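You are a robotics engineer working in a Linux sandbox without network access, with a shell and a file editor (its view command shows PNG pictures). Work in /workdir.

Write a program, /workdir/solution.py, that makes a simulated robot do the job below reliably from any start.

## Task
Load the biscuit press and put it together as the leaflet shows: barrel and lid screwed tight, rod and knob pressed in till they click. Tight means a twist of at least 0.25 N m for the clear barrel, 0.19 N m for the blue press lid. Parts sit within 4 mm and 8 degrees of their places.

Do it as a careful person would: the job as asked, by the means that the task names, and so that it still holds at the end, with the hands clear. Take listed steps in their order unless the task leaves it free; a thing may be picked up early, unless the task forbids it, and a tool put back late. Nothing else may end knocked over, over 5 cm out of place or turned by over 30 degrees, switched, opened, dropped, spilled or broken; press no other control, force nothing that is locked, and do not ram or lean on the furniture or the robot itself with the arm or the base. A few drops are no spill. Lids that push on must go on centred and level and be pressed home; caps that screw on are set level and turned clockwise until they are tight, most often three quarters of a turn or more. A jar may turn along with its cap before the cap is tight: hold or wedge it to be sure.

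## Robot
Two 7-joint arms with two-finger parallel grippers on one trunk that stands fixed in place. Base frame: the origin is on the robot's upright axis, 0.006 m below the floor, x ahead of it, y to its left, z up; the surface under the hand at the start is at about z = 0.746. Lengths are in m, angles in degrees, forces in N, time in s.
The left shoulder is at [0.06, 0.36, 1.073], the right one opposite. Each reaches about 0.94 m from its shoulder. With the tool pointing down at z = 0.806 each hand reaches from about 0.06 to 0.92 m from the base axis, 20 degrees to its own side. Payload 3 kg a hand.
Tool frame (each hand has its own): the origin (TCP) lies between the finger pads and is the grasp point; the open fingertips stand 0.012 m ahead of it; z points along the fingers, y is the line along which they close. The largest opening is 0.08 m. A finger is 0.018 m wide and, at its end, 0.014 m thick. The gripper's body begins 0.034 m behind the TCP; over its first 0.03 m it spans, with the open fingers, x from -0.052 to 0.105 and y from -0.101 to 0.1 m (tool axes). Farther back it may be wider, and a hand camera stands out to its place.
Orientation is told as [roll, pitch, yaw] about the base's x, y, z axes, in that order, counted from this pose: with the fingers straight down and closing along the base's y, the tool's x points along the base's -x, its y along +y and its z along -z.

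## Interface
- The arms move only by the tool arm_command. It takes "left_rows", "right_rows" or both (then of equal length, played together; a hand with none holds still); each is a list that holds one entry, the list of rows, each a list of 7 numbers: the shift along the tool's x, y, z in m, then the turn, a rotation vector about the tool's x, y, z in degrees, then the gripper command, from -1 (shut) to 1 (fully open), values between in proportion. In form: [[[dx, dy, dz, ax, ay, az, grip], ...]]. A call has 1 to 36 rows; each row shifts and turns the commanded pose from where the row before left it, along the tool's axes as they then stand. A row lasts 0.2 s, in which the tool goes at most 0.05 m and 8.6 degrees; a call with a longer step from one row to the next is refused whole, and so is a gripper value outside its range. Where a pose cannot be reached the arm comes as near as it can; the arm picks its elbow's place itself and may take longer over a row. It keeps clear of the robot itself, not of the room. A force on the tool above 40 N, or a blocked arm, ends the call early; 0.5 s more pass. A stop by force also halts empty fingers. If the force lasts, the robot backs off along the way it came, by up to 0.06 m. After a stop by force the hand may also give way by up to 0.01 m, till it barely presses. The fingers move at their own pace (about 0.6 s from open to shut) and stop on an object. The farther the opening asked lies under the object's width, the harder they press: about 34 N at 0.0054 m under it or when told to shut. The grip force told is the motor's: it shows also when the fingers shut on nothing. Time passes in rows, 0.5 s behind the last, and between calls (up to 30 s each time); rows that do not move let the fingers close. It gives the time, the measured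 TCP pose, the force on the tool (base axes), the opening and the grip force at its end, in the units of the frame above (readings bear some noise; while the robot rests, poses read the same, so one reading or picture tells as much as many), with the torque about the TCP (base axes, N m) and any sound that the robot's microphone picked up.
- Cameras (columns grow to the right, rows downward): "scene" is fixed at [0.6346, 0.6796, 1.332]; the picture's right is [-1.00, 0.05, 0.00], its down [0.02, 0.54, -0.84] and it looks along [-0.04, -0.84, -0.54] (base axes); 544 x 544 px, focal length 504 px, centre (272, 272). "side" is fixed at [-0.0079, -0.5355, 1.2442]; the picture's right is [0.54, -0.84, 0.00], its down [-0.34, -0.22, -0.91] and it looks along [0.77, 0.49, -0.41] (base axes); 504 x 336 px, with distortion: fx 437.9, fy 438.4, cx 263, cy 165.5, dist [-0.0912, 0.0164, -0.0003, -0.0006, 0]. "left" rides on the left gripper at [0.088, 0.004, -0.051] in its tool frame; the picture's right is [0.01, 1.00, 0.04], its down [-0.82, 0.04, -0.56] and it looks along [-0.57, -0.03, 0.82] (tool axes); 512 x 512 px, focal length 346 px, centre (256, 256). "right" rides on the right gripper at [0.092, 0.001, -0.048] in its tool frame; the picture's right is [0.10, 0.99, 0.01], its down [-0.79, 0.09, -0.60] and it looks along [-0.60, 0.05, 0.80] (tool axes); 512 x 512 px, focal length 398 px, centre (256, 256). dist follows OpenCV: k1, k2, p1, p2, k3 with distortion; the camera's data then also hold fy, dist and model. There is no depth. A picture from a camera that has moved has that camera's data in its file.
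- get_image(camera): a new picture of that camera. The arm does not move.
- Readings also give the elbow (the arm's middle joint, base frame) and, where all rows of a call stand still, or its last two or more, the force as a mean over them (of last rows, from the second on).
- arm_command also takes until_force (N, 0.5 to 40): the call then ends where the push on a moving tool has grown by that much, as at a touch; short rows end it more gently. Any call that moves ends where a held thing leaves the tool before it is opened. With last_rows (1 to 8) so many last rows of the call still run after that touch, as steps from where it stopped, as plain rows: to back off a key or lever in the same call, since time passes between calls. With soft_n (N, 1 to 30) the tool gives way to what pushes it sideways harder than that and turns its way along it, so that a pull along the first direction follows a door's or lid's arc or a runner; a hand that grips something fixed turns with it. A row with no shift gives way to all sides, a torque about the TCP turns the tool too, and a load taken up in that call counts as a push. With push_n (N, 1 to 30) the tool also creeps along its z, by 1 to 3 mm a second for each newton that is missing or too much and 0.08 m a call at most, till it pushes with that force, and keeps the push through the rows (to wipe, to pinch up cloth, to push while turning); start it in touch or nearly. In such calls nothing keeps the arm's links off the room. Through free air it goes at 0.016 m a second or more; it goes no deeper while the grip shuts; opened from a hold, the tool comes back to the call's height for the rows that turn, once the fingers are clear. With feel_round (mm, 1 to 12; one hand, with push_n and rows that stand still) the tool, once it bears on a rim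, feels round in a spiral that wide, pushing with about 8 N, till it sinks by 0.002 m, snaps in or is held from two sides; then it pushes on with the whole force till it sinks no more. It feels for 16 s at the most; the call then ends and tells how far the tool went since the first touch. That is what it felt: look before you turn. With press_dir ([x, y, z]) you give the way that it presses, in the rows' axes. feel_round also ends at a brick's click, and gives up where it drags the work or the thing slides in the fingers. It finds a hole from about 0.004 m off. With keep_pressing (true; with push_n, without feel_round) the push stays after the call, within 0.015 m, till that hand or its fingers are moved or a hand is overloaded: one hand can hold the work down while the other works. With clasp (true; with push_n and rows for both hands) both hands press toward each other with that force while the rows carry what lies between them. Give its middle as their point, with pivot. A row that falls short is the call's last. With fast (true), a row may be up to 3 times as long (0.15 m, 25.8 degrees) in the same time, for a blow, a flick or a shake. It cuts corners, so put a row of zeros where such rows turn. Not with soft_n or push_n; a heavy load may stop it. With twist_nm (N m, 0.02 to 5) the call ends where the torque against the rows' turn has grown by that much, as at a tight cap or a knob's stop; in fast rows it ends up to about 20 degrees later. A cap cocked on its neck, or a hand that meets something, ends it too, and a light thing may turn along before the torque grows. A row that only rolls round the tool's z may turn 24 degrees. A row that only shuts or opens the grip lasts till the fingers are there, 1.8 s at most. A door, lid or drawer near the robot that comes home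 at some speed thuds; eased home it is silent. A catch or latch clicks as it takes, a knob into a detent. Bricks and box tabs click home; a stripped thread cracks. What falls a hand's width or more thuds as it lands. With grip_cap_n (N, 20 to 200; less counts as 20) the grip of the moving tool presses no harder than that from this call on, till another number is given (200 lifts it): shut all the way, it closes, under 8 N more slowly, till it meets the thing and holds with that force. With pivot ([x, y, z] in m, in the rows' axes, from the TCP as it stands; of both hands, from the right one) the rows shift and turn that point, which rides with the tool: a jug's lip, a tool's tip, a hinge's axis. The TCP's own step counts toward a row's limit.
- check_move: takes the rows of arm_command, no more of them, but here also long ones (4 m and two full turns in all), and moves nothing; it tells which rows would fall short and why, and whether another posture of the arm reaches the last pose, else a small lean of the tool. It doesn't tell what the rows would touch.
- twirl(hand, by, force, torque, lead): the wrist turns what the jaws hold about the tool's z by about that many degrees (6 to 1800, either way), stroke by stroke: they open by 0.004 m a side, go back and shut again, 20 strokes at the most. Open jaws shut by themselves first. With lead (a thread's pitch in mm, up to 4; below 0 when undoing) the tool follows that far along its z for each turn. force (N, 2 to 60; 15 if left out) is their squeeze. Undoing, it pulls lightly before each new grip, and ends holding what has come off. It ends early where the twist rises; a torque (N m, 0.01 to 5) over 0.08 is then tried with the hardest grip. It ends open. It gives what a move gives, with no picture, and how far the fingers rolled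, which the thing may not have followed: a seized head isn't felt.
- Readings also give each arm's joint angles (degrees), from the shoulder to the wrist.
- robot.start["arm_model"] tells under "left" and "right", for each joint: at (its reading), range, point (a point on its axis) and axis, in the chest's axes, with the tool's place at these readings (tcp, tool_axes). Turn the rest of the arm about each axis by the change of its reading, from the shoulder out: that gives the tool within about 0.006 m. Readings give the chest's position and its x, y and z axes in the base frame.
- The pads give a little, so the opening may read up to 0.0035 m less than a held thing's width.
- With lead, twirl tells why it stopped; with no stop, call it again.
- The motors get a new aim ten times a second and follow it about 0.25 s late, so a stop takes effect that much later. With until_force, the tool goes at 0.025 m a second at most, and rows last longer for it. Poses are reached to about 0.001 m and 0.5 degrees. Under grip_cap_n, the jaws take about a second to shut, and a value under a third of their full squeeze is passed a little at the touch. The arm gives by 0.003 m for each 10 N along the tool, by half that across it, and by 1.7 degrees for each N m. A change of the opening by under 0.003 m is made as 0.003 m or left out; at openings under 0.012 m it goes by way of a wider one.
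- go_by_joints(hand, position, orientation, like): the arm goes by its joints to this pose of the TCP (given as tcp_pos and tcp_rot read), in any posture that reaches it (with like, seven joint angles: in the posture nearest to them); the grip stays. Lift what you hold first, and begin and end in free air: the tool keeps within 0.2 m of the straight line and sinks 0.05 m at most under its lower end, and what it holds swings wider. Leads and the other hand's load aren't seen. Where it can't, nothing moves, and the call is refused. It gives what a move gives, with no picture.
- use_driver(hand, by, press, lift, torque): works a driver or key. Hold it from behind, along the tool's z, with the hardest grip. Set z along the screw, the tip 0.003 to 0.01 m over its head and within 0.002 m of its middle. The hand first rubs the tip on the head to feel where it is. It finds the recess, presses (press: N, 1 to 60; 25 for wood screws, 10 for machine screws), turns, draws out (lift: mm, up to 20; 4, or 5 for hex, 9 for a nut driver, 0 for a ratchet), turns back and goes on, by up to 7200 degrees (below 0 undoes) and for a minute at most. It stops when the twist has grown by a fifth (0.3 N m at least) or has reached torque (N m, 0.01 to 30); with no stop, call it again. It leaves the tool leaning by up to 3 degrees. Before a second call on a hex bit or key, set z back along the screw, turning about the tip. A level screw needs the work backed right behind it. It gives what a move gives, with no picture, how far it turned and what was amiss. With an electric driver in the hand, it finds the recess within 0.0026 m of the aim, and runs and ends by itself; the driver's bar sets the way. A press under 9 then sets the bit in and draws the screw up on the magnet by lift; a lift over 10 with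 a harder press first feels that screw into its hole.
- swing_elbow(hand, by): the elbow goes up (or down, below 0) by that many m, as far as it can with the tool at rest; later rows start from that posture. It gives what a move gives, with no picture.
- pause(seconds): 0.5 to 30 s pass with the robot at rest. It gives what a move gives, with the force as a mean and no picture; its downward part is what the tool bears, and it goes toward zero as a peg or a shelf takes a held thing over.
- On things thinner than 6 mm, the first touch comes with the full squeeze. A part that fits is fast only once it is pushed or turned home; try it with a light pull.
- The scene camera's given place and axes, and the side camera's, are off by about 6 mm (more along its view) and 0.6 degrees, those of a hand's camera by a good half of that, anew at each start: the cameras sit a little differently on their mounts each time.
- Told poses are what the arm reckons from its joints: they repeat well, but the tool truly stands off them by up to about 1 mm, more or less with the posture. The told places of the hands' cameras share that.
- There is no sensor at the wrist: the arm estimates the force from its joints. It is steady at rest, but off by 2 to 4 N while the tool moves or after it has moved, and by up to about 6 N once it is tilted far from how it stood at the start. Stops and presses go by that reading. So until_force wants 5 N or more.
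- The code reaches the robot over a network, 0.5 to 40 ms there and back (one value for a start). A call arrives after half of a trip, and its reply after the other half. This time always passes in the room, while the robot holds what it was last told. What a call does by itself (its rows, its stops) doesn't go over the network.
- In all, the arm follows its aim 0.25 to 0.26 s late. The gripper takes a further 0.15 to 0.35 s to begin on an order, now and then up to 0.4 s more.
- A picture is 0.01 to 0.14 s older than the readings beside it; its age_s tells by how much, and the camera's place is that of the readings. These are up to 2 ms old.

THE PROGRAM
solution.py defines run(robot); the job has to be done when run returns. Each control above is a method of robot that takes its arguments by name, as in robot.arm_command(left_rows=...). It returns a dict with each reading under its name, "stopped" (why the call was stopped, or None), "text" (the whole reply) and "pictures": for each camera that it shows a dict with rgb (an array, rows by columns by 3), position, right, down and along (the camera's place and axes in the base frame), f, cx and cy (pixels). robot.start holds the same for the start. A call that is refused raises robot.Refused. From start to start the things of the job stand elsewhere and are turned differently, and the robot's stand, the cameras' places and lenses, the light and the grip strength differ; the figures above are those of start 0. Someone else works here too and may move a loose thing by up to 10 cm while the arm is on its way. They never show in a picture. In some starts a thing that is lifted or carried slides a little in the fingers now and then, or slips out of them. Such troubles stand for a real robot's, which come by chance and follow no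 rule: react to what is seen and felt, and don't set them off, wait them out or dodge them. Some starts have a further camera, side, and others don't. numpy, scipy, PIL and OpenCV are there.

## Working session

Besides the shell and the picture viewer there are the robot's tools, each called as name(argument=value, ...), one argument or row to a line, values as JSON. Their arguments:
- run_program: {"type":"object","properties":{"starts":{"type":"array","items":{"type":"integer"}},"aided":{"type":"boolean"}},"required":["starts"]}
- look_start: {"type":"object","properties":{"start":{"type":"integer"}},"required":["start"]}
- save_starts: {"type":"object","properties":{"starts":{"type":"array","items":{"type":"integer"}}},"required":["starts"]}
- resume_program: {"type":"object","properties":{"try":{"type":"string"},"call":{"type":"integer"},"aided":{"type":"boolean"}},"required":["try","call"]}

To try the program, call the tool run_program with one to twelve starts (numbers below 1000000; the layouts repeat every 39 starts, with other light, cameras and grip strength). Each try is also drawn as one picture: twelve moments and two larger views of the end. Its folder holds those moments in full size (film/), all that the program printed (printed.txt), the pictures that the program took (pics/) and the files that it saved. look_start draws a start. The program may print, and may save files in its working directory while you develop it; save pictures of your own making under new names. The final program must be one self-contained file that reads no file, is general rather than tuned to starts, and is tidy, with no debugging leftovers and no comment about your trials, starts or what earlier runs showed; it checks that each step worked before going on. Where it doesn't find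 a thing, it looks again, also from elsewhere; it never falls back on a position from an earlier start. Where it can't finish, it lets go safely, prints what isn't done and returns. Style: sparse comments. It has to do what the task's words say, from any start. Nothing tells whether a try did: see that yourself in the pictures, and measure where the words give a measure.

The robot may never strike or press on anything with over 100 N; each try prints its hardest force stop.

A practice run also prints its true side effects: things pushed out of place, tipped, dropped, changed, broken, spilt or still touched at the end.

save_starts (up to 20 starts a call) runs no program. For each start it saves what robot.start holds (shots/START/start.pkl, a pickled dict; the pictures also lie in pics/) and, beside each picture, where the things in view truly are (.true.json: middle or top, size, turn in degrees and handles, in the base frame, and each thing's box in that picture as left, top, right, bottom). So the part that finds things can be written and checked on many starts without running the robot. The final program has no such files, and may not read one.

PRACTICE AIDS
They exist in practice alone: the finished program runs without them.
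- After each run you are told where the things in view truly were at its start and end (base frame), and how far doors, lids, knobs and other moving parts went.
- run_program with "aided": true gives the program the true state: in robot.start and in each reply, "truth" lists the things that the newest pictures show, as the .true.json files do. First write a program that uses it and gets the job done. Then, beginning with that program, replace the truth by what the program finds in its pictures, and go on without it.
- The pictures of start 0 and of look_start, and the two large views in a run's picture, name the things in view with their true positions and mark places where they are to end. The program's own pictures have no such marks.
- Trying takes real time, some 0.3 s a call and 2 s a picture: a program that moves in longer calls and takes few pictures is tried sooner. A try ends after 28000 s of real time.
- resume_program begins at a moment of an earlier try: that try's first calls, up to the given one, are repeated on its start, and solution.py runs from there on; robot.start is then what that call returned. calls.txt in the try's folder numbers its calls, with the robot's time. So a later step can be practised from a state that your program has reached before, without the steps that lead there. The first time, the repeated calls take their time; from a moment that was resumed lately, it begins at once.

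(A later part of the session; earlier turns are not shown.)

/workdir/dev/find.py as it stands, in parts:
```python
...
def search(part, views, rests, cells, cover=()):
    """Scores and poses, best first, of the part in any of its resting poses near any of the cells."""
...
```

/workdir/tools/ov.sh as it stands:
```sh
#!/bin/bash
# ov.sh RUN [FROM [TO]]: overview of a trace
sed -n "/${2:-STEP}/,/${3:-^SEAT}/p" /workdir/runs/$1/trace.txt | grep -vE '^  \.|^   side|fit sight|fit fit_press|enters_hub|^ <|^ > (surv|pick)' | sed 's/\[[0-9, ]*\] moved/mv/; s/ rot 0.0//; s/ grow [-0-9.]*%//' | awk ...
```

```bash
cd /workdir && cat dev/scene.py; cat dev/dbg.py
```

```text
def distance(points, to):
    return cKDTree(to).query(points)[0] if len(to) else np.full(len(points), 9.0)


def confirmed(clouds, distinct):
    """The points, thinned out, that show in two scans or lie on a wide surface of a colour distinct from the table's."""
    cloud = np.concatenate(clouds)
    cloud = cloud[(cloud[:, 0] > 0.2) & (cloud[:, 0] < 1.2) & (np.abs(cloud[:, 1]) < 0.85) & (cloud[:, 2] > 0.0075)]
    size = np.where(cloud[:, 2:] > 0.11, 0.01, 0.005)
    cloud = np.unique(np.round(cloud / size) * size, axis=0)
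    distinct = np.unique(np.round(distinct / 0.01) * 0.01, axis=0)
    witnesses = sum(distance(cloud, own) < 0.005 + 0.03 * cloud[:, 2] for own in clouds)
    return cloud[(witnesses > 1) | (cKDTree(distinct).query_ball_point(cloud, 0.025, return_length=True) > 16)]


def without_specks(cloud):
    cells = tuple(np.round(cloud[:, :2] / 0.005 + [0, 175]).astype(int).T)
    ground = np.zeros((250, 350), bool)
    ground[cells] = True
    ground = ndimage.binary_opening(ndimage.binary_closing(ground, np.ones((2, 2))), np.ones((4, 4)))
    crowd = cKDTree(cloud).query_ball_point(cloud, 0.04, return_length=True)
    return cloud[np.where(cloud[:, 2] > 0.11, crowd > 12, ndimage.binary_dilation(ground)[cells])]


def front_edge(views, level):
    """The inward normal and the offset of the table's front edge, a long straight step up in brightness."""
    points = square(100, 0.004) * [0.6, 1, 1] + [0.36, 0, level]
    steps = count = 0
    for view in views:
        seen = view.sees(points - X * 0.005) & view.sees(points + X * 0.005)
        outer, inner = (sample(view.hues, view.project(points + X * side))[:, 2] for side in (-0.005, 0.005))
        steps, count = steps + seen * np.clip(inner - outer, -0.3, 0.3), count + seen
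    found = []
    for normal in circle(np.arange(-35, 35, 0.5)):
        votes, bounds = np.histogram(points @ normal, 100, (0.1, 0.58), weights=steps / (count + 0.5))
        found.append((votes.max(), normal, bounds[votes.argmax() + 1]))
    return max(found, key=lambda item: item[0])[1:]


class Scene:
    """What is known of the table and of the things on it."""

    CELLS = np.stack(np.meshgrid(np.arange(0.2, 1, 0.008), np.arange(-0.72, 0.72, 0.008), [0]), -1).reshape(-1, 3)
    PLAINEST_FIRST = "lid dough disc piston knob collar foot handle rod barrel".split()

    def __init__(self):
        self.parts = {name: Part(name, **shape) for name, shape in SHAPES.items()}
        self.press = []
        self.table = None
        self.edge = X, 0
        self.clutter = self.bare = np.zeros((0, 3))  # heights count from the table
        self.mistakes = collections.defaultdict(list)
        self.handled = set()
        self.looks = collections.defaultdict(lambda: 0.3)  # how well each part showed at first
        self.disc_place = np.zeros(2)  # at first, on the block that also holds the rod
        self.backdrop = []  # the first survey's pictures, with the parts blanked

    @property
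    def level(self):
        return self.table or TABLE

    def inset(self, points):
        """How far the points lie behind the table's front edge."""
        return points @ self.edge[0] - self.edge[1]

    def set_table(self, level):
        self.table = level
        for part in self.placed():
            if part not in self.press:
                part.pose[2, 3] = self.resting(part, part.pose)[2, 3]

    def placed(self):
        return [part for part in self.parts.values() if part.pose is not None]

    def marks(self):
        """The parts of the press that show well enough to find it by."""
        return [part for part in self.press if part.name not in ("disc", "barrel", "dough")] or self.press

    def resting(self, part, pose):
        return shift(Z * (self.table + mm(part.stand) - part.surface(pose)[:, 2].min())) @ pose

    def obstacles(self, skip=()):
        points = self.clutter + Z * self.level
        for part in skip:
            if part.stand:  # the block that it stands on is flat, whatever the scan's noise says
                points = points[(np.linalg.norm(points[:, :2] - part.centre[:2], axis=1) > 0.075) | (points[:, 2] > self.table + 0.045)]
        return np.concatenate([points, *[part.surface() for part in self.placed() if part not in skip]])

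    def read(self, stations):
        """Takes in a survey: triples of pictures, the middle one first."""
        views = [station[0] for station in stations]
        scans = [stereo(station[0], station[1:]) for station in stations]
        first = self.table is None
        if first:
            self.table = np.median([level for level, _ in scans])
        clouds = [view.position + (points - view.position) * (view.position[2] - self.table) / (view.position[2] - level)
                  - Z * self.table for view, (level, points) in zip(views, scans)]
        distinct = [cloud[~view.shows_table(cloud + Z * self.table)] for view, cloud in zip(views, clouds)]
        self.clutter = confirmed(clouds, np.concatenate(distinct))
        cells = self.CELLS + Z * self.table
        self.bare = sum(view.sees(cells) * (view.shows_table(cells) - 0.3) for view in views) > 0
        self.edge = front_edge(views, self.table)
        self.bare &= self.inset(cells) > 0.02
        if first:
            self.gauge(views)
        else:
            self.update(views)
        self.clutter = without_specks(self.clutter)

    def gauge(self, views):
        """Finds the parts for the first time; the plainest ones give the scale and the table's height."""
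        gauges = []
        for name in self.PLAINEST_FIRST:
            part = self.parts[name]
            if not self.spot(part, views):
                continue
            growth = self.sharpen(part, views, 0.006, 0.05)
            if len(gauges) < 4:
                gauges.append([Part.scale * growth, part.centre[2] - growth * (self.resting(part, part.pose)[2, 3] - self.table)])
                Part.scale, self.table = np.median(gauges, 0)
            self.set_table(self.table)
            self.discount(part)
            self.looks[part] = max(0.22, self.presence(part, part.pose, views))
            if part.name == "disc":
                self.disc_place = part.centre[:2]
        self.backdrop = views
        for view, part in itertools.product(views, self.placed()):
            view.blank(part.centre + 1.3 * (part.surface() - part.centre))

    def update(self, views):
        """Searches for the parts that are no longer where they were."""
        if self.press:
            self.follow_press(views)
        lost = [part for part in map(self.parts.get, self.PLAINEST_FIRST) if part not in self.press and (
            part.pose is None or self.doubts(part, part.pose) or self.presence(part, part.pose, views) < 0.7 * self.looks[part])]
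        for part in self.placed():
            if part not in lost:
                self.discount(part)
        for part in lost:
            before = part.pose
            found = self.spot(part, views, lost)
            if found:
                self.sharpen(part, views)
                self.discount(part)
            if part.name == "barrel" and found and not part.lying and before is not None and abs(before[2, 2]) > 0.9:
                part.pose[:3, :3] = turn(X * 180 * (before[2, 2] < 0))[:3, :3]
            elif part.name == "barrel":
                part.reversible = True

    def follow_press(self, views):
        marks = [part for part in self.marks() if part.name in ("foot", "lid")]
        offsets = square(7, 0.0025)
        found = []
        for tile in square(3, 0.035):
            scores = agreement([(part, shift(tile) @ part.pose) for part in marks], views, offsets)
            found.append((scores.max(), tile + offsets[scores.argmax()]))
        score, offset = max(found, key=lambda item: item[0])
        if score < 0.15:
            raise Trouble("the press is not to be seen")
        for part in self.press:
            part.pose = shift(offset) @ part.pose

    def doubts(self, part, pose):
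        return sum(np.linalg.norm(pose[:2, 3] - wrong[:2]) < 0.012 for wrong in self.mistakes[part])

    def presence(self, part, pose, views):
        """How well the views show the part at about that pose."""
        found = [np.max(match(part, pose, view, square(3, 0.0015), self.press), 1) for view in views if view.sees(pose[:3, 3])]
        return sum(score * sight for score, sight in found) / (0.5 + sum(sight for _, sight in found))

    def sharpen(self, part, views, rise=0, growth=0):
        near = [view for view in views if view.sees(part.centre)] or views
        part.pose, result = fit_either_way(part, near, [0.01, 0.01, rise, 0, 0, 8 * part.directed, growth], (0.002, 0.25))
        return 1 + result.growth

    def discount(self, part):
        """Takes the points that belong to the part out of the clutter."""
        shell = part.bulk() - Z * self.table
        heights, top = self.clutter[:, 2], shell[:, 2].max()
        own = (distance(self.clutter[:, :2], shell[:, :2]) < 0.012 + 0.15 * np.minimum(heights, top)) & (heights < 1.3 * top + 0.02)
        own &= heights > 0.032 * bool(part.stand)
        self.clutter = self.clutter[~own]

    def rod_likelihood(self, pose, views):
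        """The polished rod mirrors what is round it, but when it stands its tip and shoulder shine."""
        rod = self.parts["rod"]
        spots = apply(pose, mm(rod.tubes[:, 3:]) * Z)
        glints = [sample(view.glints, view.project(spots)).mean() for view in views if view.sees(spots).all()]
        gleam = np.clip(7 * sum(glints) / (len(glints) + 0.5), 0.3, 1.3) if pose[2, 2] > 0.9 else 0.8
        in_block = rod.stand and abs(np.linalg.norm(pose[:2, 3] - self.disc_place) - mm(73)) < 0.02
        return 2 * gleam if in_block else gleam

    def spot(self, part, views, lost=()):
        """Gives the part its likeliest place, or none; returns whether there is one."""
        nowhere = 0.13, part.stand, None
        _, part.stand, part.pose = max(nowhere, *self.candidates(part, views, lost), key=lambda item: item[0])
        return part.pose is not None

    def candidates(self, part, views, lost):
        """Scores, heights of the stand and poses from a search for the part: first as it usually rests, then on any face."""
        moved = part.pose is not None and self.presence(part, part.pose, views) < 0.17
        taken = np.concatenate([np.zeros((0, 2)), *[other.bulk()[:, :2] for other in self.placed()
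                                                    if other not in (part, *lost, *self.press[1:])]])
        flat, heights = self.CELLS[:, :2], self.clutter[:, 2]
        vacant = distance(flat, taken) > 0.008
        solid = without_specks(self.clutter)
        cluttered = distance(flat, solid[:, :2]) < 0.004
        vacant &= distance(flat, solid[solid[:, 2] > 0.14, :2]) > 0.06

        def weight(pose):
            """How likely the place is: near the last one, and with bare table round it."""
            near = np.linalg.norm(flat - pose[:2, 3], axis=1) < 0.09
            ring = np.abs(distance(flat[near], part.surface(pose)[:, :2]) - 0.026) < 0.008
            crowded = cluttered[near][ring].sum() / max(1, ring.sum())
            apart = 0 if part.pose is None else np.linalg.norm(pose[:2, 3] - part.centre[:2])
            likely = np.interp(apart, [0.11, 0.4], [1, 0.7]) * (1 if part.stand else 1 - 0.8 * crowded)
            likely *= 0.5 ** (min(distance(pose[None, :2, 3], taken)[0], self.inset(pose[:3, 3])) < 0.008)
            return likely * (self.rod_likelihood(pose, views) if part.name == "rod" else 1)

        found = [(0, part.stand, None)]
        usual, *others = part.faces()
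        for face, part.stand in [(usual, part.stand), *[(face, 0) for face in [usual] * bool(part.stand) + others]]:
            rests = [self.resting(part, rest) for rest in face]
            top = part.surface(rests[0])[:, 2].max() - self.table
            where = vacant.copy()
            if len(rests) > 1 and part.colour is not BLACK:  # plain black gives no depth
                fitting = (heights > 0.8 * top - 0.008) & (heights < top + 0.02)
                where &= distance(flat, self.clutter[fitting, :2]) < max(part.length / 2, 0.035)
            if moved:
                where |= vacant & (np.linalg.norm(flat - part.centre[:2], axis=1) < 0.15)
            prior = 1 if face is usual else 0.9
            scored = [(prior * score * weight(pose), pose) for score, pose in search(part, views, rests, self.CELLS[where], self.press)]
            for score, pose in sorted(scored, key=lambda item: -item[0])[:60]:
                if moved or part in self.handled:  # what looked like the part before it moved is something else
                    score -= 0.8 * weight(pose) * max(0, self.presence(part, pose, self.backdrop) - 0.05)
                found.append((score * 0.6 ** (0 if moved else self.doubts(part, pose)), part.stand, pose))
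            if not lost and max(item[0] for item in found) > 0.22:
                break
        return found

    def free_spots(self, wish, skip=(), apart=0.17):
        """Bare places on the table, the best first: roomy, near the wished place, and away from anything tall."""
        things = self.obstacles(skip) - Z * self.table
        flat = self.CELLS[:, :2]
        room = distance(flat, np.concatenate([things[things[:, 2] > 0.008, :2], flat[~self.bare]]))
        cost = (np.linalg.norm(flat - wish, axis=1) + 4 * (0.07 - room).clip(0)
                + 2 * (0.13 - distance(flat, things[things[:, 2] > 0.04, :2])).clip(0)
                + 2 * (0.22 - distance(flat, things[things[:, 2] > 0.11, :2])).clip(0)
                + 4 * (apart - distance(flat, [part.centre[:2] for part in self.press if part not in skip])).clip(0))
        cost[room < 0.042] = np.inf
        while np.isfinite(cost.min()):
            best = self.CELLS[cost.argmin()]
            yield best
            cost[np.linalg.norm(self.CELLS - best, axis=1) < 0.04] = np.inf




import pickle, traceback, time, os, json
T = {}; TRIALS = []; LOG = []; FITS = []; STATES = {}; N = [0]; OUT = open('trace.txt', 'w')
def say(*a): print(*a, file=OUT, flush=True)
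def _f(v, k=1000, d=1): return '[' + ' '.join(f'{x * k:.{d}f}' for x in np.ravel(v)) + ']'
class Spy:
    def __init__(s, robot):
        s.r = robot; s.start = s.take(robot.start); s.Refused = robot.Refused; s.resumed = s.start.get('t', 9) > 1
        if s.resumed: s.start = pickle.load(open('/workdir/runs/%s/log.pkl' % open('/workdir/resume.txt').read().split()[0], 'rb'))[3]
    def take(s, r):
        for t in r.get('truth', []):
            n = t['name'].split()[-1] if t['name'] != 'chilled dough log' else 'dough'; t['call'] = N[0]; T[n] = t
        return r
    def get_image(s, **a): N[0] += 1; return s.take(s.r.get_image(**a))
    def go_by_joints(s, **a): 
        h = a['hand']; was = _f(JOB.rig.reply[h + '_joint angles'], 1, 0)
        try: l = s.take(s.r.go_by_joints(**a))
        except s.Refused as e: say('  . JOINTS refused', was, e); raise
        N[0] += 1; say('  .', N[0], 'JOINTS', h[0], round(l['t']), was, _f(l[h + '_joint angles'], 1, 0), l['stopped'] or ''); return l
    def arm_command(s, **a):
        N[0] += 1; l = s.take(s.r.arm_command(**a)); h = 'left' if 'left_rows' in a else 'right'; o = 'right' if h == 'left' else 'left'
        ex = {k[:60]: str(v)[:(30 if 'changed by as much' in str(v) else 75 if k == 'stopped' else 160)] for k, v in l.items() if not k.startswith(('stops so far', 'hardest press', 'stopped in', 'left_', 'right_', 'chest', 'truth', 'pictures', 'text', 'left joints', 'right joints', 'arm_model')) and k != 't' and v is not None}
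        who = [f.name for f in traceback.extract_stack() if f.name not in ('play', 'follow', 'move', 'command', 'arm_command', 'w', '<lambda>', '__enter__', '__exit__')][-2:]
        if who[-1] == 'view': return l
        say('  .', N[0], '/'.join(who), h[0], len(a[h + '_rows'][0]), round(l['t']), _f(l[h + '_tcp_pos']), _f(l[h + '_tcp_rot'], 1, 0), 'F', _f(l[h + '_force'], 1, 0), 'Tz', l[h + '_torque'][2], l[o + '_torque'][2], *(['oz %.1f' % (1e3 * l[o + '_tcp_pos'][2])] if l[o + '_finger_force'] > 5 else []), 'w %.1f' % (1e3 * l[h + '_gripper_width']), l[h + '_finger_force'], ('!! %s' % ex) if ex else '', _f(l[h + '_joint angles'], 1, 0) if 'reach,' in str(ex) or 'travel' in who else '')
        return l
_view = Arm.view
def view(a):
    v = _view(a); v.n = N[0]; v.side = a.side
    if len(LOG) > 160: os.makedirs('more', exist_ok=True); cv2.imwrite(f'more/{N[0]}.png', v.image[..., ::-1].astype(np.uint8))
    LOG.append(dict(n=N[0], cam=(v.told.copy(), v.focal, v.centre), side=a.side, other=(a.other.pose, a.other.width), tool=v.tool, width=v.width, error=a.mount_error.copy(), k=Part.scale, table=JOB.scene.table, load={p.name: g for p, g in a.load.items()},
                    poses={p.name: p.pose.copy() for p in JOB.scene.placed()}, press=[p.name for p in JOB.press], T={n: t for n, t in T.items() if n in SHAPES}))
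    return v
Arm.view = view
_fit = fit
def fit(group, views, freedom, *a, **k):
    r = _fit(group, views, freedom, *a, **k); who = [f.name for f in traceback.extract_stack() if f.name[0] != '<' and f.name != 'fit_either_way'][-2]; p = group[-1]; c = (r.motion @ p.pose)[:3, 3]; A = k.get('axes', np.eye(3))
    if not views or who in ('spot', 'sharpen') or who == 'fitted' and traceback.extract_stack()[-3].name == '<lambda>': return r
    who = who.replace('fitted', 'calibrate')
    if who == 'locate' and p.bar and r.score < 0.35: return r
    FITS.append(dict(who=who, group={q.name: q.pose.copy() for q in group}, views=[v.n for v in views], freedom=freedom, cover={q.name: q.pose.copy() for q in k.get('cover', ())}, result=tuple(r)))
    t = T.get(p.name)
    if who == 'fit_press' and len(views) == 1 and 'axes' in k: say('   side', views[0].n, _f((c - p.centre) @ A), '%.2f' % r.score); return r
    say('  fit', who, p.name, [v.n for v in views][-3:], 'moved', _f((c - p.centre) @ A), 'rot %.1f' % sum(between(np.eye(4), r.motion)[1] @ A), ('err %s%s tilt %s' % (_f((c - t['centre']) @ A), '' if t['call'] >= views[0].n else '(old)', t.get('tilt'))) if t else '', 'grow %.1f%%' % (100 * r.growth) if r.growth else '', *(['mount', _f(r.mount[:3] + views[-1].error[:3]), _f(r.mount[3:], 1, 2)] if who == 'calibrate' else []), 'score %.2f %.2f' % (r.score, r.worst))
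    return r
def snapshot(name):
    S = JOB.scene
    STATES[N[0]] = dict(name=name, k=Part.scale, table=S.table, clutter=S.clutter, bare=S.bare, press=[p.name for p in S.press], clicks=JOB.rig.clicks,
        rev=S.parts['barrel'].reversible, parts={n: (None if p.pose is None else p.pose.copy(), p.stand) for n, p in S.parts.items()}, reply={k: v for k, v in JOB.rig.reply.items() if k not in ('pictures', 'truth')},
        arms=[dict(aim=a.aim.copy(), opening=a.opening, mount_error=a.mount_error.copy(), mount_slack=a.mount_slack, eye=a.eye, pitch=a.pitch, load={p.name: g for p, g in a.load.items()}) for a in JOB.arms])
def restore(job, st):
    S = job.scene; Part.scale, S.table, S.clutter, S.bare = st['k'], st['table'], st['clutter'], st['bare']; S.press[:] = [S.parts[n] for n in st['press']]
    for n, (pose, stand) in st['parts'].items(): S.parts[n].pose, S.parts[n].stand = pose, stand
    S.parts['barrel'].reversible = st.get('rev', True)
    for a, d in zip(job.arms, st['arms']): a.__dict__.update(d); a.load = {S.parts[n]: g for n, g in d['load'].items()}
def wrap(cls, name):
    f = getattr(cls, name)
    def w(s, *a, **k):
        say(' >', name, N[0], *[getattr(x, 'name', None) or getattr(x, 'side', None) or (x if isinstance(x, str) else '') for x in a])
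        try: return f(s, *a, **k)
        except Trouble as e: say(' <', name, N[0], 'TROUBLE', e); raise
    setattr(cls, name, w)
for _n in 'survey pick set_down screw try_lid sink click tighten_lid tighten_barrel'.split(): wrap(Job, _n)
_cand = Scene.candidates
def candidates(s, *a): s.found = _cand(s, *a); return s.found
Scene.candidates = candidates
_spot = Scene.spot
def spot(s, part, views, lost=()):
    r = _spot(s, part, views, lost); t = T.get(part.name); f = sorted(s.found, key=lambda x: -x[0]); b = f[0]
    rival = next((x[0] for x in f if x[2] is not None and np.linalg.norm(x[2][:3, 3] - b[2][:3, 3]) > 0.03), 0) if b[2] is not None else 0
    say('   spot', part.name, r and _f(part.centre, d=0), r and 'z%.1f' % part.pose[2, 2], part.stand, 'score %.2f rival %.2f' % (b[0], rival), *(['err', _f(part.centre - t['centre'], d=0) if r else t['centre'], 'tilt', t.get('tilt')] if t else []))
    return r
Scene.spot = spot
_update = Scene.update
def update(s, views):
    say('   presence', *['%s %.2f' % (p.name, s.presence(p, p.pose, views)) + ('/%.0f' % (1e3 * np.linalg.norm(p.centre - T[p.name]['centre'])) if p.name in T else '') for p in s.placed() if p not in s.press[1:]])
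    _update(s, views)
    if s.press and 'foot' in T: say('   press err', _f(s.press[0].centre - T['foot']['centre']), 'score %.2f' % agreement([(p, p.pose) for p in s.press if p.name in ('foot', 'lid')], views, np.zeros((1, 3)))[0])
Scene.update = update
_sight = Job.sight
def sight(s, arm, mate, views):
    (p, g), = arm.load.items(); _sight(s, arm, mate, views); h = arm.load[p]; A = turn(Z * (heading(arm.pose[:3, 1]) - 90))[:3, :3]
    d = between(np.eye(4), h @ np.linalg.inv(g))[1]; msg = ['  SIGHT', p.name, 'shift', _f(((arm.pose @ h)[:3, 3] - (arm.pose @ g)[:3, 3]) @ A), 'turn', _f(d, 1, 1)]
    if p.name in T and mate.name in T and min(T[p.name]['call'], T[mate.name]['call']) >= views[0].n:
        true = np.array(T[p.name]['centre']) - T[mate.name]['centre']
        msg += ['relerr', _f(((arm.pose @ h)[:3, 3] - mate.centre - true) @ A), 'blind', _f(((arm.pose @ g)[:3, 3] - mate.centre - true) @ A), 'tilt', T[p.name].get('tilt')]
    say(*msg)
Job.sight = sight
_init = Job.__init__; _steps = Job.steps
def init(s, r):
    global JOB; JOB = s; _init(s, r)
def steps(s):
    def one(name, step):
        def w():
            snapshot(name); say('STEP', N[0], name)
            try: step()
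            except Exception as e:
                snapshot(name); say('FAILED', N[0], name, repr(e)[:200], [f.name for f in traceback.extract_tb(e.__traceback__) if f.name not in ('w', '<lambda>', '__enter__')]); raise
        return name, w
    out = [one(*x) for x in _steps(s)]
    if s.rig.robot.resumed:
        d, n = open('/workdir/resume.txt').read().split()[:2]; N[0] = int(n); sts = pickle.load(open(f'/workdir/runs/{d}/log.pkl', 'rb'))[2]; st = sts[max(k for k in sts if k <= N[0])]; restore(s, st); s.rig.reply = st['reply']
        if 'exec' in open('/workdir/resume.txt').read():
            s.rig.reply = s.rig.robot.r.start
            for a in s.arms: a.aim = a.pose
            exec(open('/workdir/exp.py').read(), globals(), dict(s=s)); return []
        out = out[[x[0] for x in out].index(st['name']) - ('back' in open('/workdir/resume.txt').read()):]
        if 'only' in open('/workdir/resume.txt').read(): out = out[:int(open('/workdir/resume.txt').read().split('only')[1].split()[0])]
        if 'enrol' in open('/workdir/resume.txt').read():
            p = s.parts[open('/workdir/resume.txt').read().split('enrol')[1].split()[0]]; p.pose = np.eye(4); s.enrol(p)
        if 'recover' in open('/workdir/resume.txt').read(): s.free_hands(); s.survey()
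    return out
Job.__init__ = init; Job.steps = steps
_run = run
def run(robot):
    try:
        _run(Spy(robot))
        if T: JOB.rig.robot.get_image(camera='scene')
    except Exception: say('CRASH', traceback.format_exc()); print('CRASH')
    say('END t %.0f k %.4f table %.4f cpu %.0f' % (JOB.rig.reply['t'], Part.scale, JOB.scene.table or 0, time.process_time()))
    if 'foot' in T: say('SEAT', *[f"{n} {_f(np.array(T[n]['centre']) - [*T['foot']['centre'][:2], JOB.seat(p)], d=0)}{T[n].get('tilt') or ''}" for n, p in JOB.parts.items() if n in T and p in JOB.press])
    pickle.dump((LOG, FITS, STATES, {k: v for k, v in JOB.rig.robot.start.items() if k != 'truth'}), open('log.pkl', 'wb'))
```

View /workdir/runs/075_start199/film.png

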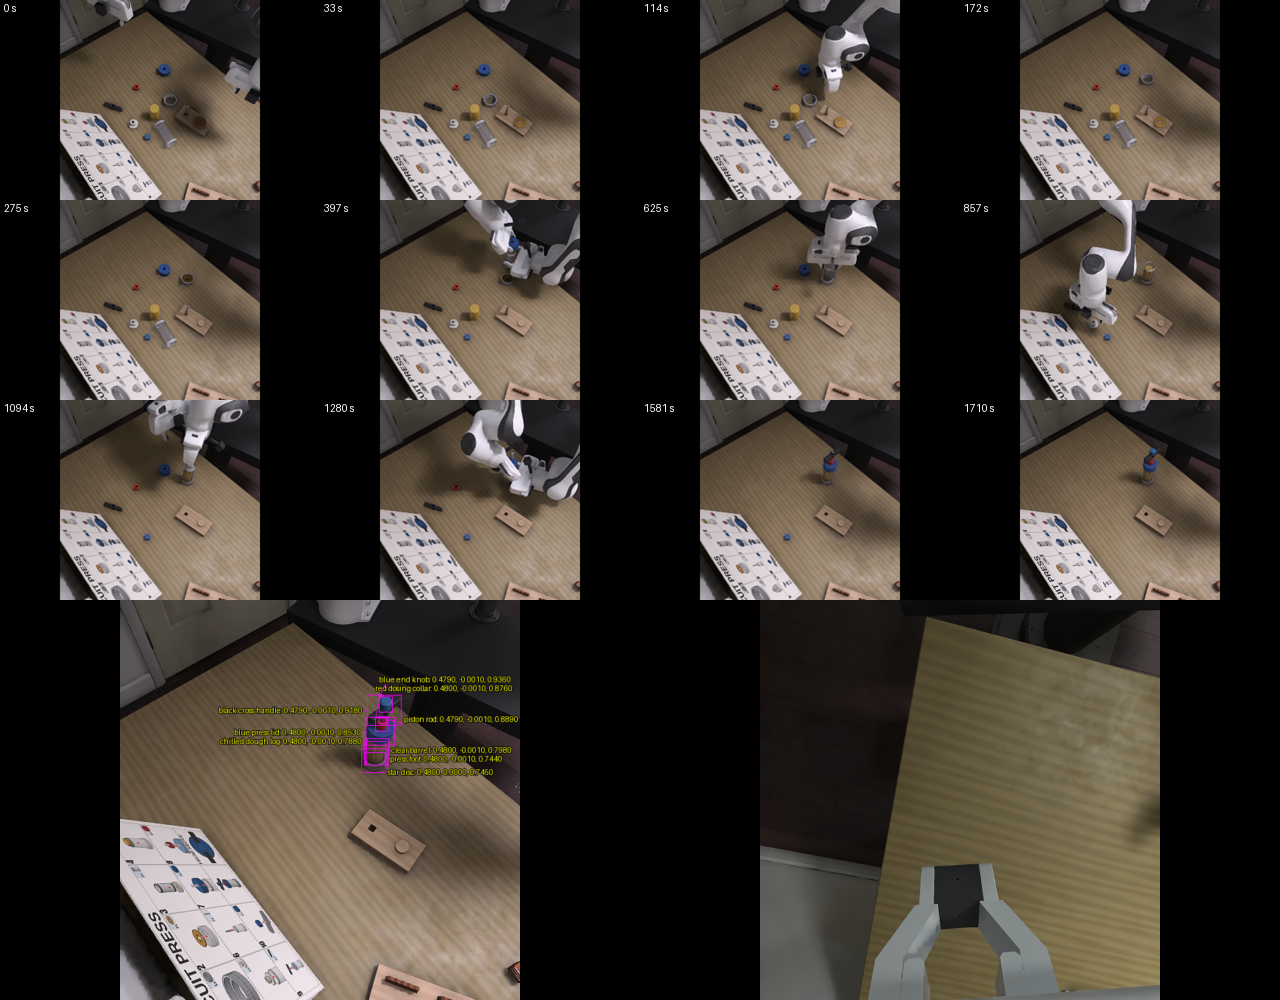

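```bash
cd /workdir && for s in 199 200 201 202 203 204 205 206 207 208; do echo "== $s"; grep -E '^SEAT|^FAILED|^END' runs/075_start$s/trace.txt | cut -c1-260; done; grep -n "force" runs/075_start202/trace.txt | grep -v "changed by" | grep -i "stopped" | cut -c1-250 | head
```

```text
== 199
FAILED 570 put in the piston Slipped('the piston slipped out of the fingers') ['add', 'insert', 'take', 'pick', 'nudge', 'move', 'follow', 'check_load']
END t 1710 k 1.0319 table 0.7313 cpu 247
SEAT foot [0 0 -0] disc [0 1 -0] barrel [0 0 -0] dough [0 0 0] piston [-1 0 0] rod [-1 0 0] lid [0 0 0] collar [0 0 0] handle [-1 0 1] knob [-1 0 -0]
== 200
END t 1537 k 0.9358 table 0.7411 cpu 174
SEAT foot [0 0 -1] disc [0 0 -1] barrel [0 0 0] dough [0 1 -0] piston [0 0 -0] rod [0 0 -0] lid [0 0 -0] collar [0 0 -0] handle [0 1 -0] knob [0 0 -0]
== 201
END t 1446 k 0.9927 table 0.7507 cpu 174
SEAT foot [0 0 -1] disc [0 1 -1] barrel [0 0 -0] dough [1 2 -0] piston [0 1 -1] rod [0 1 -0] lid [0 0 -1] collar [0 1 -1] handle [0 0 1] knob [0 1 1]
== 202
FAILED 298 screw in the barrel Slipped('the lid slipped out of the fingers') ['fit_barrel', 'try_lid', 'take', 'pick', 'nudge', 'move', 'follow', 'check_load']
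END t 1697 k 1.0345 table 0.7311 cpu 208
SEAT foot [0 0 -0] disc [0 -1 0] barrel [0 0 -0] dough [-1 -1 0] piston [0 -1 -1] rod [0 -1 -0] lid [0 0 -0] collar [0 -1 0] handle [0 -1 2] knob [0 -1 1]
== 203
FAILED 276 screw in the barrel Cramped('there is no room for the hand') ['fit_barrel', 'try_lid', 'steadied', 'go', 'rank']
END t 1609 k 1.0656 table 0.7408 cpu 205
SEAT foot [0 0 -0] disc [0 1 -0] barrel [0 0 -0] dough [-1 1 1] piston [1 0 1] rod [1 0 1] lid [0 0 1] collar [0 0 1] handle [1 0 2] knob [1 0 1]
== 204
END t 1502 k 1.0556 table 0.7373 cpu 200
SEAT foot [0 0 -0] disc [0 0 -0] barrel [0 0 0] dough [0 2 -0] piston [0 0 -0] rod [0 0 0] lid [0 0 0] collar [0 0 0] handle [-1 0 1] knob [0 0 0]
== 205
END t 1473 k 0.9872 table 0.7311 cpu 228
SEAT foot [0 0 -0] disc [0 -1 -0] barrel [0 0 -0] dough [1 0 -0] piston [-1 0 -1] rod [-1 0 -0] lid [0 0 -0] collar [0 -1 -0] handle [-1 0 1] knob [-1 0 -0]
== 206
END t 1568 k 0.9619 table 0.7353 cpu 193
SEAT foot [0 0 -0] disc [0 0 -0] barrel [0 0 0] dough [1 -1 0] piston [0 0 -0] rod [0 0 -0] lid [0 0 0] collar [0 0 0] handle [0 0 1] knob [0 0 1]
== 207
FAILED 241 lay in the star disc Trouble('the disc did not lie flat in the foot') ['fit_disc']
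END t 1649 k 0.9378 table 0.7302 cpu 223
SEAT foot [0 0 0] disc [0 0 0] barrel [0 0 1] dough [0 0 0] piston [0 0 1] rod [0 0 1] lid [0 0 1] collar [0 1 1] handle [1 0 2] knob [0 0 2]
== 208
FAILED 511 put in the piston Trouble('the fingers missed the piston') ['add', 'insert', 'take', 'pick']
END t 1544 k 1.0200 table 0.7323 cpu 241
SEAT foot [0 0 -1] disc [1 0 -1] barrel [0 0 -1] dough [1 0 -1] piston [-1 0 -1] rod [-1 0 -1] lid [0 0 -1] collar [0 0 -1] handle [-1 0 -0] knob [-1 0 -1]
208:  . 278 lower/trim r 16 387 [432.4 -280.0 754.0] [0 0 0] F [0 0 -1] Tz 0.06 0.03 w 59.0 41.0 !! {'stopped': 'stopped in row 16 (right hand): the force on the tool passed its limit at 4'} 
```

```bash
cd /workdir && cat > tools/twists.py <<'EOF'
import sys,re
for run in sys.argv[1:]:
    cur=None; out=[]
    for l in open(f'/workdir/runs/{run}/trace.txt'):
        if l.startswith(' > screw'):
            cur=dict(name=l.split()[4], held=len(l.split())>5, t=[]); out.append(cur)
        m=re.search(r'/screw [lr] .* Tz (\S+) (\S+)',l)
        if m and cur: cur['t'].append((float(m[1]),float(m[2])))
    print(run,*[f"{c['name']}: own {c['t'][-1][0]-c['t'][0][0]:.2f} holder {c['t'][-1][1]-c['t'][0][1]:.2f} ({len(c['t'])})" for c in out if c['held'] and c['t']])
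EOF
python3 tools/twists.py $(ls runs | grep ^075); head -20 runs/075_start199/calls.txt | cut -c1-200
```

```text
075_start199 barrel: own 0.83 holder -0.66 (12) lid: own 0.50 holder -0.34 (53)
075_start200 barrel: own 0.56 holder -0.61 (5) lid: own 0.77 holder -0.65 (31)
075_start201 barrel: own 0.85 holder -0.63 (9) lid: own 0.56 holder -0.65 (28)
075_start202 barrel: own 0.71 holder -0.64 (11) lid: own 0.51 holder -0.77 (36)
075_start203 barrel: own 0.58 holder -0.57 (5) lid: own 0.53 holder -0.71 (27)
075_start204 barrel: own 0.75 holder -0.84 (12) lid: own 0.95 holder -1.05 (46)
075_start205 barrel: own 0.45 holder -0.59 (8) lid: own 0.62 holder -0.43 (45)
075_start206 barrel: own 0.52 holder -0.71 (23) lid: own 0.39 holder -0.37 (33)
075_start207 barrel: own 0.80 holder -0.65 (5) lid: own 0.81 holder -0.48 (27)
075_start208 barrel: own 0.86 holder -0.69 (7) lid: own 0.22 holder -0.40 (25)
1 1.8 s arm_command
2 3.5 s arm_command
3 4.2 s arm_command
4 4.2 s get_image
5 5.2 s arm_command
6 5.9 s arm_command
7 5.9 s get_image
8 6.8 s arm_command
9 7.5 s arm_command
10 7.5 s get_image
11 9.3 s arm_command
12 10.0 s arm_command
13 10.0 s get_image
14 10.9 s arm_command
15 11.6 s arm_command
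16 11.6 s get_image
17 12.6 s arm_command
18 13.3 s arm_command
19 13.3 s get_image
20 15.4 s arm_command
```

```bash
cd /workdir && sed -n '/> tighten_lid/,/STEP/p' runs/075_start208/trace.txt | tail -32 | cut -c1-190; sed -n 200,214p runs/075_start202/trace.txt | cut -c1-230
```

```text
  . 837 tighten_lid/screw r 10 1223 [500.7 -3.8 864.3] [0 43 -28] F [-2 2 -0] Tz 0.1 -0.19 oz 819.0 w 78.6 0.0  
  . 838 grip/jaws r 1 1224 [500.7 -3.8 864.3] [0 43 -28] F [-1 1 -0] Tz 0.07 -0.14 oz 819.0 w 61.6 0.0  
  . 839 grip/jaws r 1 1226 [500.9 -3.6 864.4] [0 43 -28] F [-1 2 -1] Tz 0.11 -0.08 oz 819.0 w 58.0 35.2  
  . 840 tighten_lid/screw r 1 1227 [501.0 -3.5 864.3] [-0 43 -28] F [-3 0 7] Tz 0.11 -0.08 oz 819.0 w 58.0 35.5  
  . 841 tighten_lid/screw r 10 1229 [498.7 -4.1 864.0] [0 43 -108] F [-0 1 7] Tz 0.09 -0.14 oz 819.0 w 58.0 35.1  
  . 842 screw/nudge r 1 1230 [498.4 -4.0 864.1] [0 43 -108] F [1 0 -1] Tz 0.14 -0.16 oz 819.0 w 58.0 35.0  
  . 843 screw/jaws r 1 1231 [498.3 -3.9 864.0] [0 43 -108] F [-0 2 -1] Tz 0.19 -0.21 oz 819.0 w 79.0 0.0  
  . 844 tighten_lid/screw r 11 1234 [501.4 -3.6 864.1] [-0 43 -28] F [-1 1 -2] Tz 0.19 -0.21 oz 819.0 w 79.0 0.0  
  . 845 grip/jaws r 1 1235 [501.4 -3.7 864.0] [-0 43 -28] F [-1 1 -2] Tz 0.19 -0.2 oz 819.0 w 62.0 0.0  
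  . 846 grip/jaws r 1 1236 [501.3 -3.7 864.1] [-0 43 -28] F [0 2 -2] Tz 0.24 -0.18 oz 819.0 w 57.8 34.6  
  . 847 tighten_lid/screw r 1 1237 [501.4 -3.7 864.1] [-0 43 -28] F [-2 0 6] Tz 0.23 -0.18 oz 819.0 w 57.8 34.7  
  . 848 tighten_lid/screw r 10 1240 [498.4 -4.8 863.2] [-0 43 -108] F [0 0 7] Tz 0.23 -0.38 oz 819.0 w 57.8 34.8  
  . 849 screw/nudge r 1 1240 [498.5 -4.8 863.3] [-0 43 -108] F [1 1 -1] Tz 0.22 -0.29 oz 819.0 w 57.8 34.9  
  . 850 screw/jaws r 1 1241 [498.5 -4.8 863.2] [-0 43 -108] F [0 1 -1] Tz 0.24 -0.33 oz 819.0 w 78.8 0.2  
  . 851 tighten_lid/screw r 11 1244 [501.3 -3.8 863.6] [0 43 -28] F [0 1 -1] Tz 0.22 -0.16 oz 819.0 w 78.8 0.0  
  . 852 grip/jaws r 1 1245 [501.8 -3.4 863.1] [0 43 -28] F [-0 2 -1] Tz 0.14 -0.19 oz 819.0 w 61.8 0.1  
  . 853 grip/jaws r 1 1247 [501.7 -3.4 863.1] [0 43 -28] F [0 2 -1] Tz 0.11 -0.19 oz 819.0 w 56.6 34.8  
  . 854 tighten_lid/screw r 1 1248 [501.6 -3.4 863.1] [0 43 -28] F [-0 -0 7] Tz 0.11 -0.15 oz 819.0 w 56.6 34.8  
  . 855 tighten_lid/screw r 10 1250 [498.8 -4.4 862.5] [0 43 -108] F [-4 -1 8] Tz -0.07 -0.23 oz 819.0 w 56.6 34.8  
  . 856 screw/nudge r 1 1251 [498.6 -4.3 862.5] [0 43 -108] F [-1 -1 -0] Tz -0.11 -0.29 oz 819.2 w 56.6 35.0  
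  . 857 screw/jaws r 1 1252 [499.0 -3.5 862.7] [0 43 -108] F [-0 1 -0] Tz -0.01 -0.14 oz 819.2 w 78.6 0.1  
  . 858 tighten_lid/screw r 11 1255 [501.1 -3.9 862.0] [0 43 -28] F [-1 1 0] Tz 0.16 -0.17 oz 819.2 w 78.6 0.1  
  . 859 grip/jaws r 1 1256 [501.1 -3.9 862.0] [0 43 -28] F [-1 1 0] Tz 0.15 -0.19 oz 819.2 w 61.6 0.1  
  . 860 grip/jaws r 1 1258 [501.3 -3.6 862.0] [-0 43 -28] F [-1 2 0] Tz 0.28 -0.18 oz 818.8 w 58.0 34.9  
  . 861 tighten_lid/screw r 1 1258 [501.4 -3.5 862.0] [-0 43 -28] F [-3 0 8] Tz 0.27 -0.19 oz 818.8 w 58.0 34.7  
  . 862 tighten_lid/screw r 26 1264 [498.9 -4.9 861.8] [0 43 -85] F [1 1 -0] Tz -0.03 -0.17 oz 818.8 w 58.0 34.6 !! {'stopped': 'stopped in row 21 (right hand): the torque grew by the amount
  . 863 tighten_lid/screw r 1 1265 [498.5 -5.1 861.8] [0 43 -86] F [-0 1 0] Tz 0.27 -0.73 oz 818.9 w 58.0 35.1  
  . 864 steadied/jaws l 1 1266 [496.9 1.5 818.9] [1 83 100] F [2 1 3] Tz -0.29 0.02 oz 861.8 w 80.0 0.0  
  . 865 tighten_lid/steadied l 5 1268 [483.0 90.0 830.4] [1 83 100] F [1 0 2] Tz -0.09 0.02 oz 861.8 w 80.0 0.1  
  . 866 enclosed/jaws r 1 1269 [498.7 -5.0 861.8] [0 43 -86] F [-0 2 1] Tz 0.0 -0.09 w 78.0 0.1  
  . 867 enclosed/nudge r 3 1270 [498.8 -5.3 914.9] [0 43 -86] F [-1 2 -2] Tz 0.09 -0.14 w 78.0 0.0  
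STEP 867 slip on the collar
  fit locate lid [268, 271] moved [-1.4 -1.5 0.1] rot 0.0 err [-0.3 0.1 0.5] tilt 0 grow -0.5% score 0.74 0.76
  . 272 go/travel r 1 374 [688.0 -240.7 781.9] [-0 -0 0] F [-0 -0 1] Tz 0.07 -0.09 w 74.0 0.1  [27 42 -17 105 19 36 -1]
  . 273 reach/trim r 6 376 [687.8 -239.7 753.6] [-0 -0 0] F [-0 -1 1] Tz 0.03 -0.07 w 74.0 0.1  
  . 274 grip/jaws r 1 377 [687.9 -239.8 753.5] [-0 0 0] F [0 -1 1] Tz 0.07 -0.08 w 62.0 0.0  
  . 275 grip/jaws r 1 379 [687.9 -239.7 753.6] [-0 0 0] F [0 -1 1] Tz 0.08 -0.08 w 59.1 40.6  
  . 276 pick/nudge r 3 380 [687.7 -240.0 782.7] [-0 0 0] F [1 -0 -1] Tz -0.02 -0.08 w 59.1 40.5  
 > set_down 276 right
  . 277 go/travel r 13 383 [431.3 -278.0 782.9] [-0 0 0] F [0 -0 -1] Tz -0.02 -0.2 w 59.0 40.6  [32 15 -14 157 24 10 -5]
  . 278 lower/trim r 16 387 [432.4 -280.0 754.0] [0 0 0] F [0 0 -1] Tz 0.06 0.03 w 59.0 41.0 !! {'stopped': 'stopped in row 16 (right hand): the force on the tool passed its limit at 4'} 
  . 279 lower/nudge r 3 388 [432.5 -279.9 753.6] [0 0 0] F [-1 1 10] Tz 0.05 0.03 w 59.1 40.7  
  . 280 lower/nudge r 1 389 [432.6 -280.1 753.8] [0 0 0] F [0 -1 1] Tz -0.02 0.03 w 59.0 40.2  
  . 281 release/jaws r 1 390 [432.5 -280.1 753.7] [0 0 0] F [0 0 -0] Tz 0.03 0.03 w 73.0 0.0  
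  . 282 release/nudge r 3 391 [432.6 -279.9 793.3] [0 0 0] F [0 -1 0] Tz -0.04 0.05 w 73.0 0.1  
  . 283 park/travel r 12 394 [425.3 -434.3 1091.5] [0 22 0] F [0 -0 -0] Tz -0.11 -0.04 w 73.0 0.1  [28 -22 -34 132 -12 89 1]
  . 284 JOINTS r 396 [28 -22 -34 132 -12 89 1] [-5 -18 -4 132 -4 87 -8] 
```

```bash
cd /workdir && rm -rf dev_bak13 && cp -r dev dev_bak13 && cat tools/build.sh tools/ed.py && for f in core parts view find scene plan task main; do awk -v f=$f '{ if (length($0)>120) c++; if (length($0)>m) m=length($0)} END {print f, NR, c+0, m}' dev/$f.py; done; python3 -m black --version; python3 -m pyflakes --version; python3 -m pycodestyle --version; python3 --version; W=200 bash tools/ov.sh 075_start203 'STEP.*barrel' 'STEP.*dough' | head -60
```

```text
#!/bin/bash
# build.sh [final]
cd /workdir/dev; cat core.py parts.py view.py find.py scene.py plan.py task.py main.py > ../solution.py
[ "$1" = final ] || cat dbg.py >> ../solution.py
python3 -c "import ast;ast.parse(open('../solution.py').read())" && wc -l ../solution.py

def sub(p, old, new, cnt=1):
    p='/workdir/dev/'+p+'.py'; s=open(p).read(); assert old in s, (p, old[:60]); open(p,'w').write(s.replace(old,new,cnt))
def span(p, a, b, new):
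    p='/workdir/dev/'+p+'.py'; s=open(p).read(); i=s.index(a); j=s.index(b,i) if b else len(s); open(p,'w').write(s[:i]+new+s[j:])
core 276 0 118
parts 159 3 135
view 145 4 136
find 168 8 136
scene 256 10 136
plan 163 10 141
task 890 20 145
main 18 0 64
Python 3.13.15
STEP 221 screw in the barrel
 > try_lid 221
  fit locate barrel mv [1.5 2.0 0.4] rot -0.9 err [-0.5 -0.0 -0.5] tilt 90 score 0.42 0.44
  fit clear_fits barrel mv [1.1 -1.4 0.1] rot -0.1 err [2.6 -0.4 -0.8] tilt 90 score 0.35 0.36
  fit clear_fits barrel mv [2.4 -2.7 0.4] rot 1.3 err [-1.1 0.8 -0.4] tilt 90 score 0.36 0.38
  fit clear_fits barrel mv [-2.8 -0.8 0.7] rot -0.7 err [1.2 0.2 -0.2] tilt 90 score 0.35 0.36
  fit clear_fits barrel mv [-4.4 -2.7 -0.9] rot 0.8 err [-0.4 0.8 -1.8] tilt 90 score 0.34 0.34
 > set_down 233 left 
  fit locate lid mv [0.6 2.4 -2.0] err [-0.8 -0.7 -2.5] tilt 0 score 0.30 0.28
  fit locate lid mv [0.5 3.5 -0.0] err [-0.9 0.4 -0.5] tilt 0 score 0.83 0.79
  SIGHT lid shift [-0.1 0.0 -0.2] turn [0.2 0.4 0.2] relerr [0.0 -0.5 0.1] blind [0.2 -0.5 0.3] tilt 1
FAILED 276 screw in the barrel Cramped('there is no room for the hand') ['fit_barrel', 'try_lid', 'steadied', 'go', 'rank']
 > set_down 279 right
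   presence foot 0.73/1 barrel 0.50/0 dough 0.74/3 piston 0.64/4 rod 0.35/3 lid 0.71/1 collar 0.71/3 handle 0.65/2 knob 0.70/2
   press err [-3.7 -0.8 0.1] score 0.71
STEP 394 screw in the barrel
 > try_lid 394
  fit locate barrel mv [-0.4 -0.7 -0.1] err [-0.7 -0.5 0.1] tilt 0 score 0.59 0.60
 > set_down 405 right 
  fit locate lid mv [0.5 0.3 -1.9] err [-0.5 0.3 -2.3] tilt 0 score 0.30 0.29
  fit locate lid mv [-0.1 -0.6 0.1] err [-1.1 -0.6 -0.4] tilt 0 score 0.85 0.84
  SIGHT lid shift [0.3 0.3 0.0] turn [0.1 -0.1 0.1] relerr [-1.1 -0.7 -0.1] blind [-1.4 -0.9 -0.2] tilt 0
 > set_down 467 left 
  fit locate barrel mv [-0.1 -1.5 0.1] err [-1.4 -0.2 0.2] tilt 0 score 0.59 0.58
  SIGHT barrel shift [0.1 -0.1 0.0] turn [0.3 -0.4 0.0] relerr [-0.5 0.5 -0.7] blind [-0.7 0.7 -0.7] tilt 0
 > sink 504 right  
  fit refined barrel mv [-0.0 -0.4 0.2] err [-1.4 -0.6 -0.9] tilt 0  score 0.54 0.53
 > tighten_barrel 521
 > screw 530 left barrel  
 > screw 581 left barrel    right
STEP 600 load the dough
python3.13: No module named black
python3.13: No module named pyflakes
python3.13: No module named pycodestyle
```

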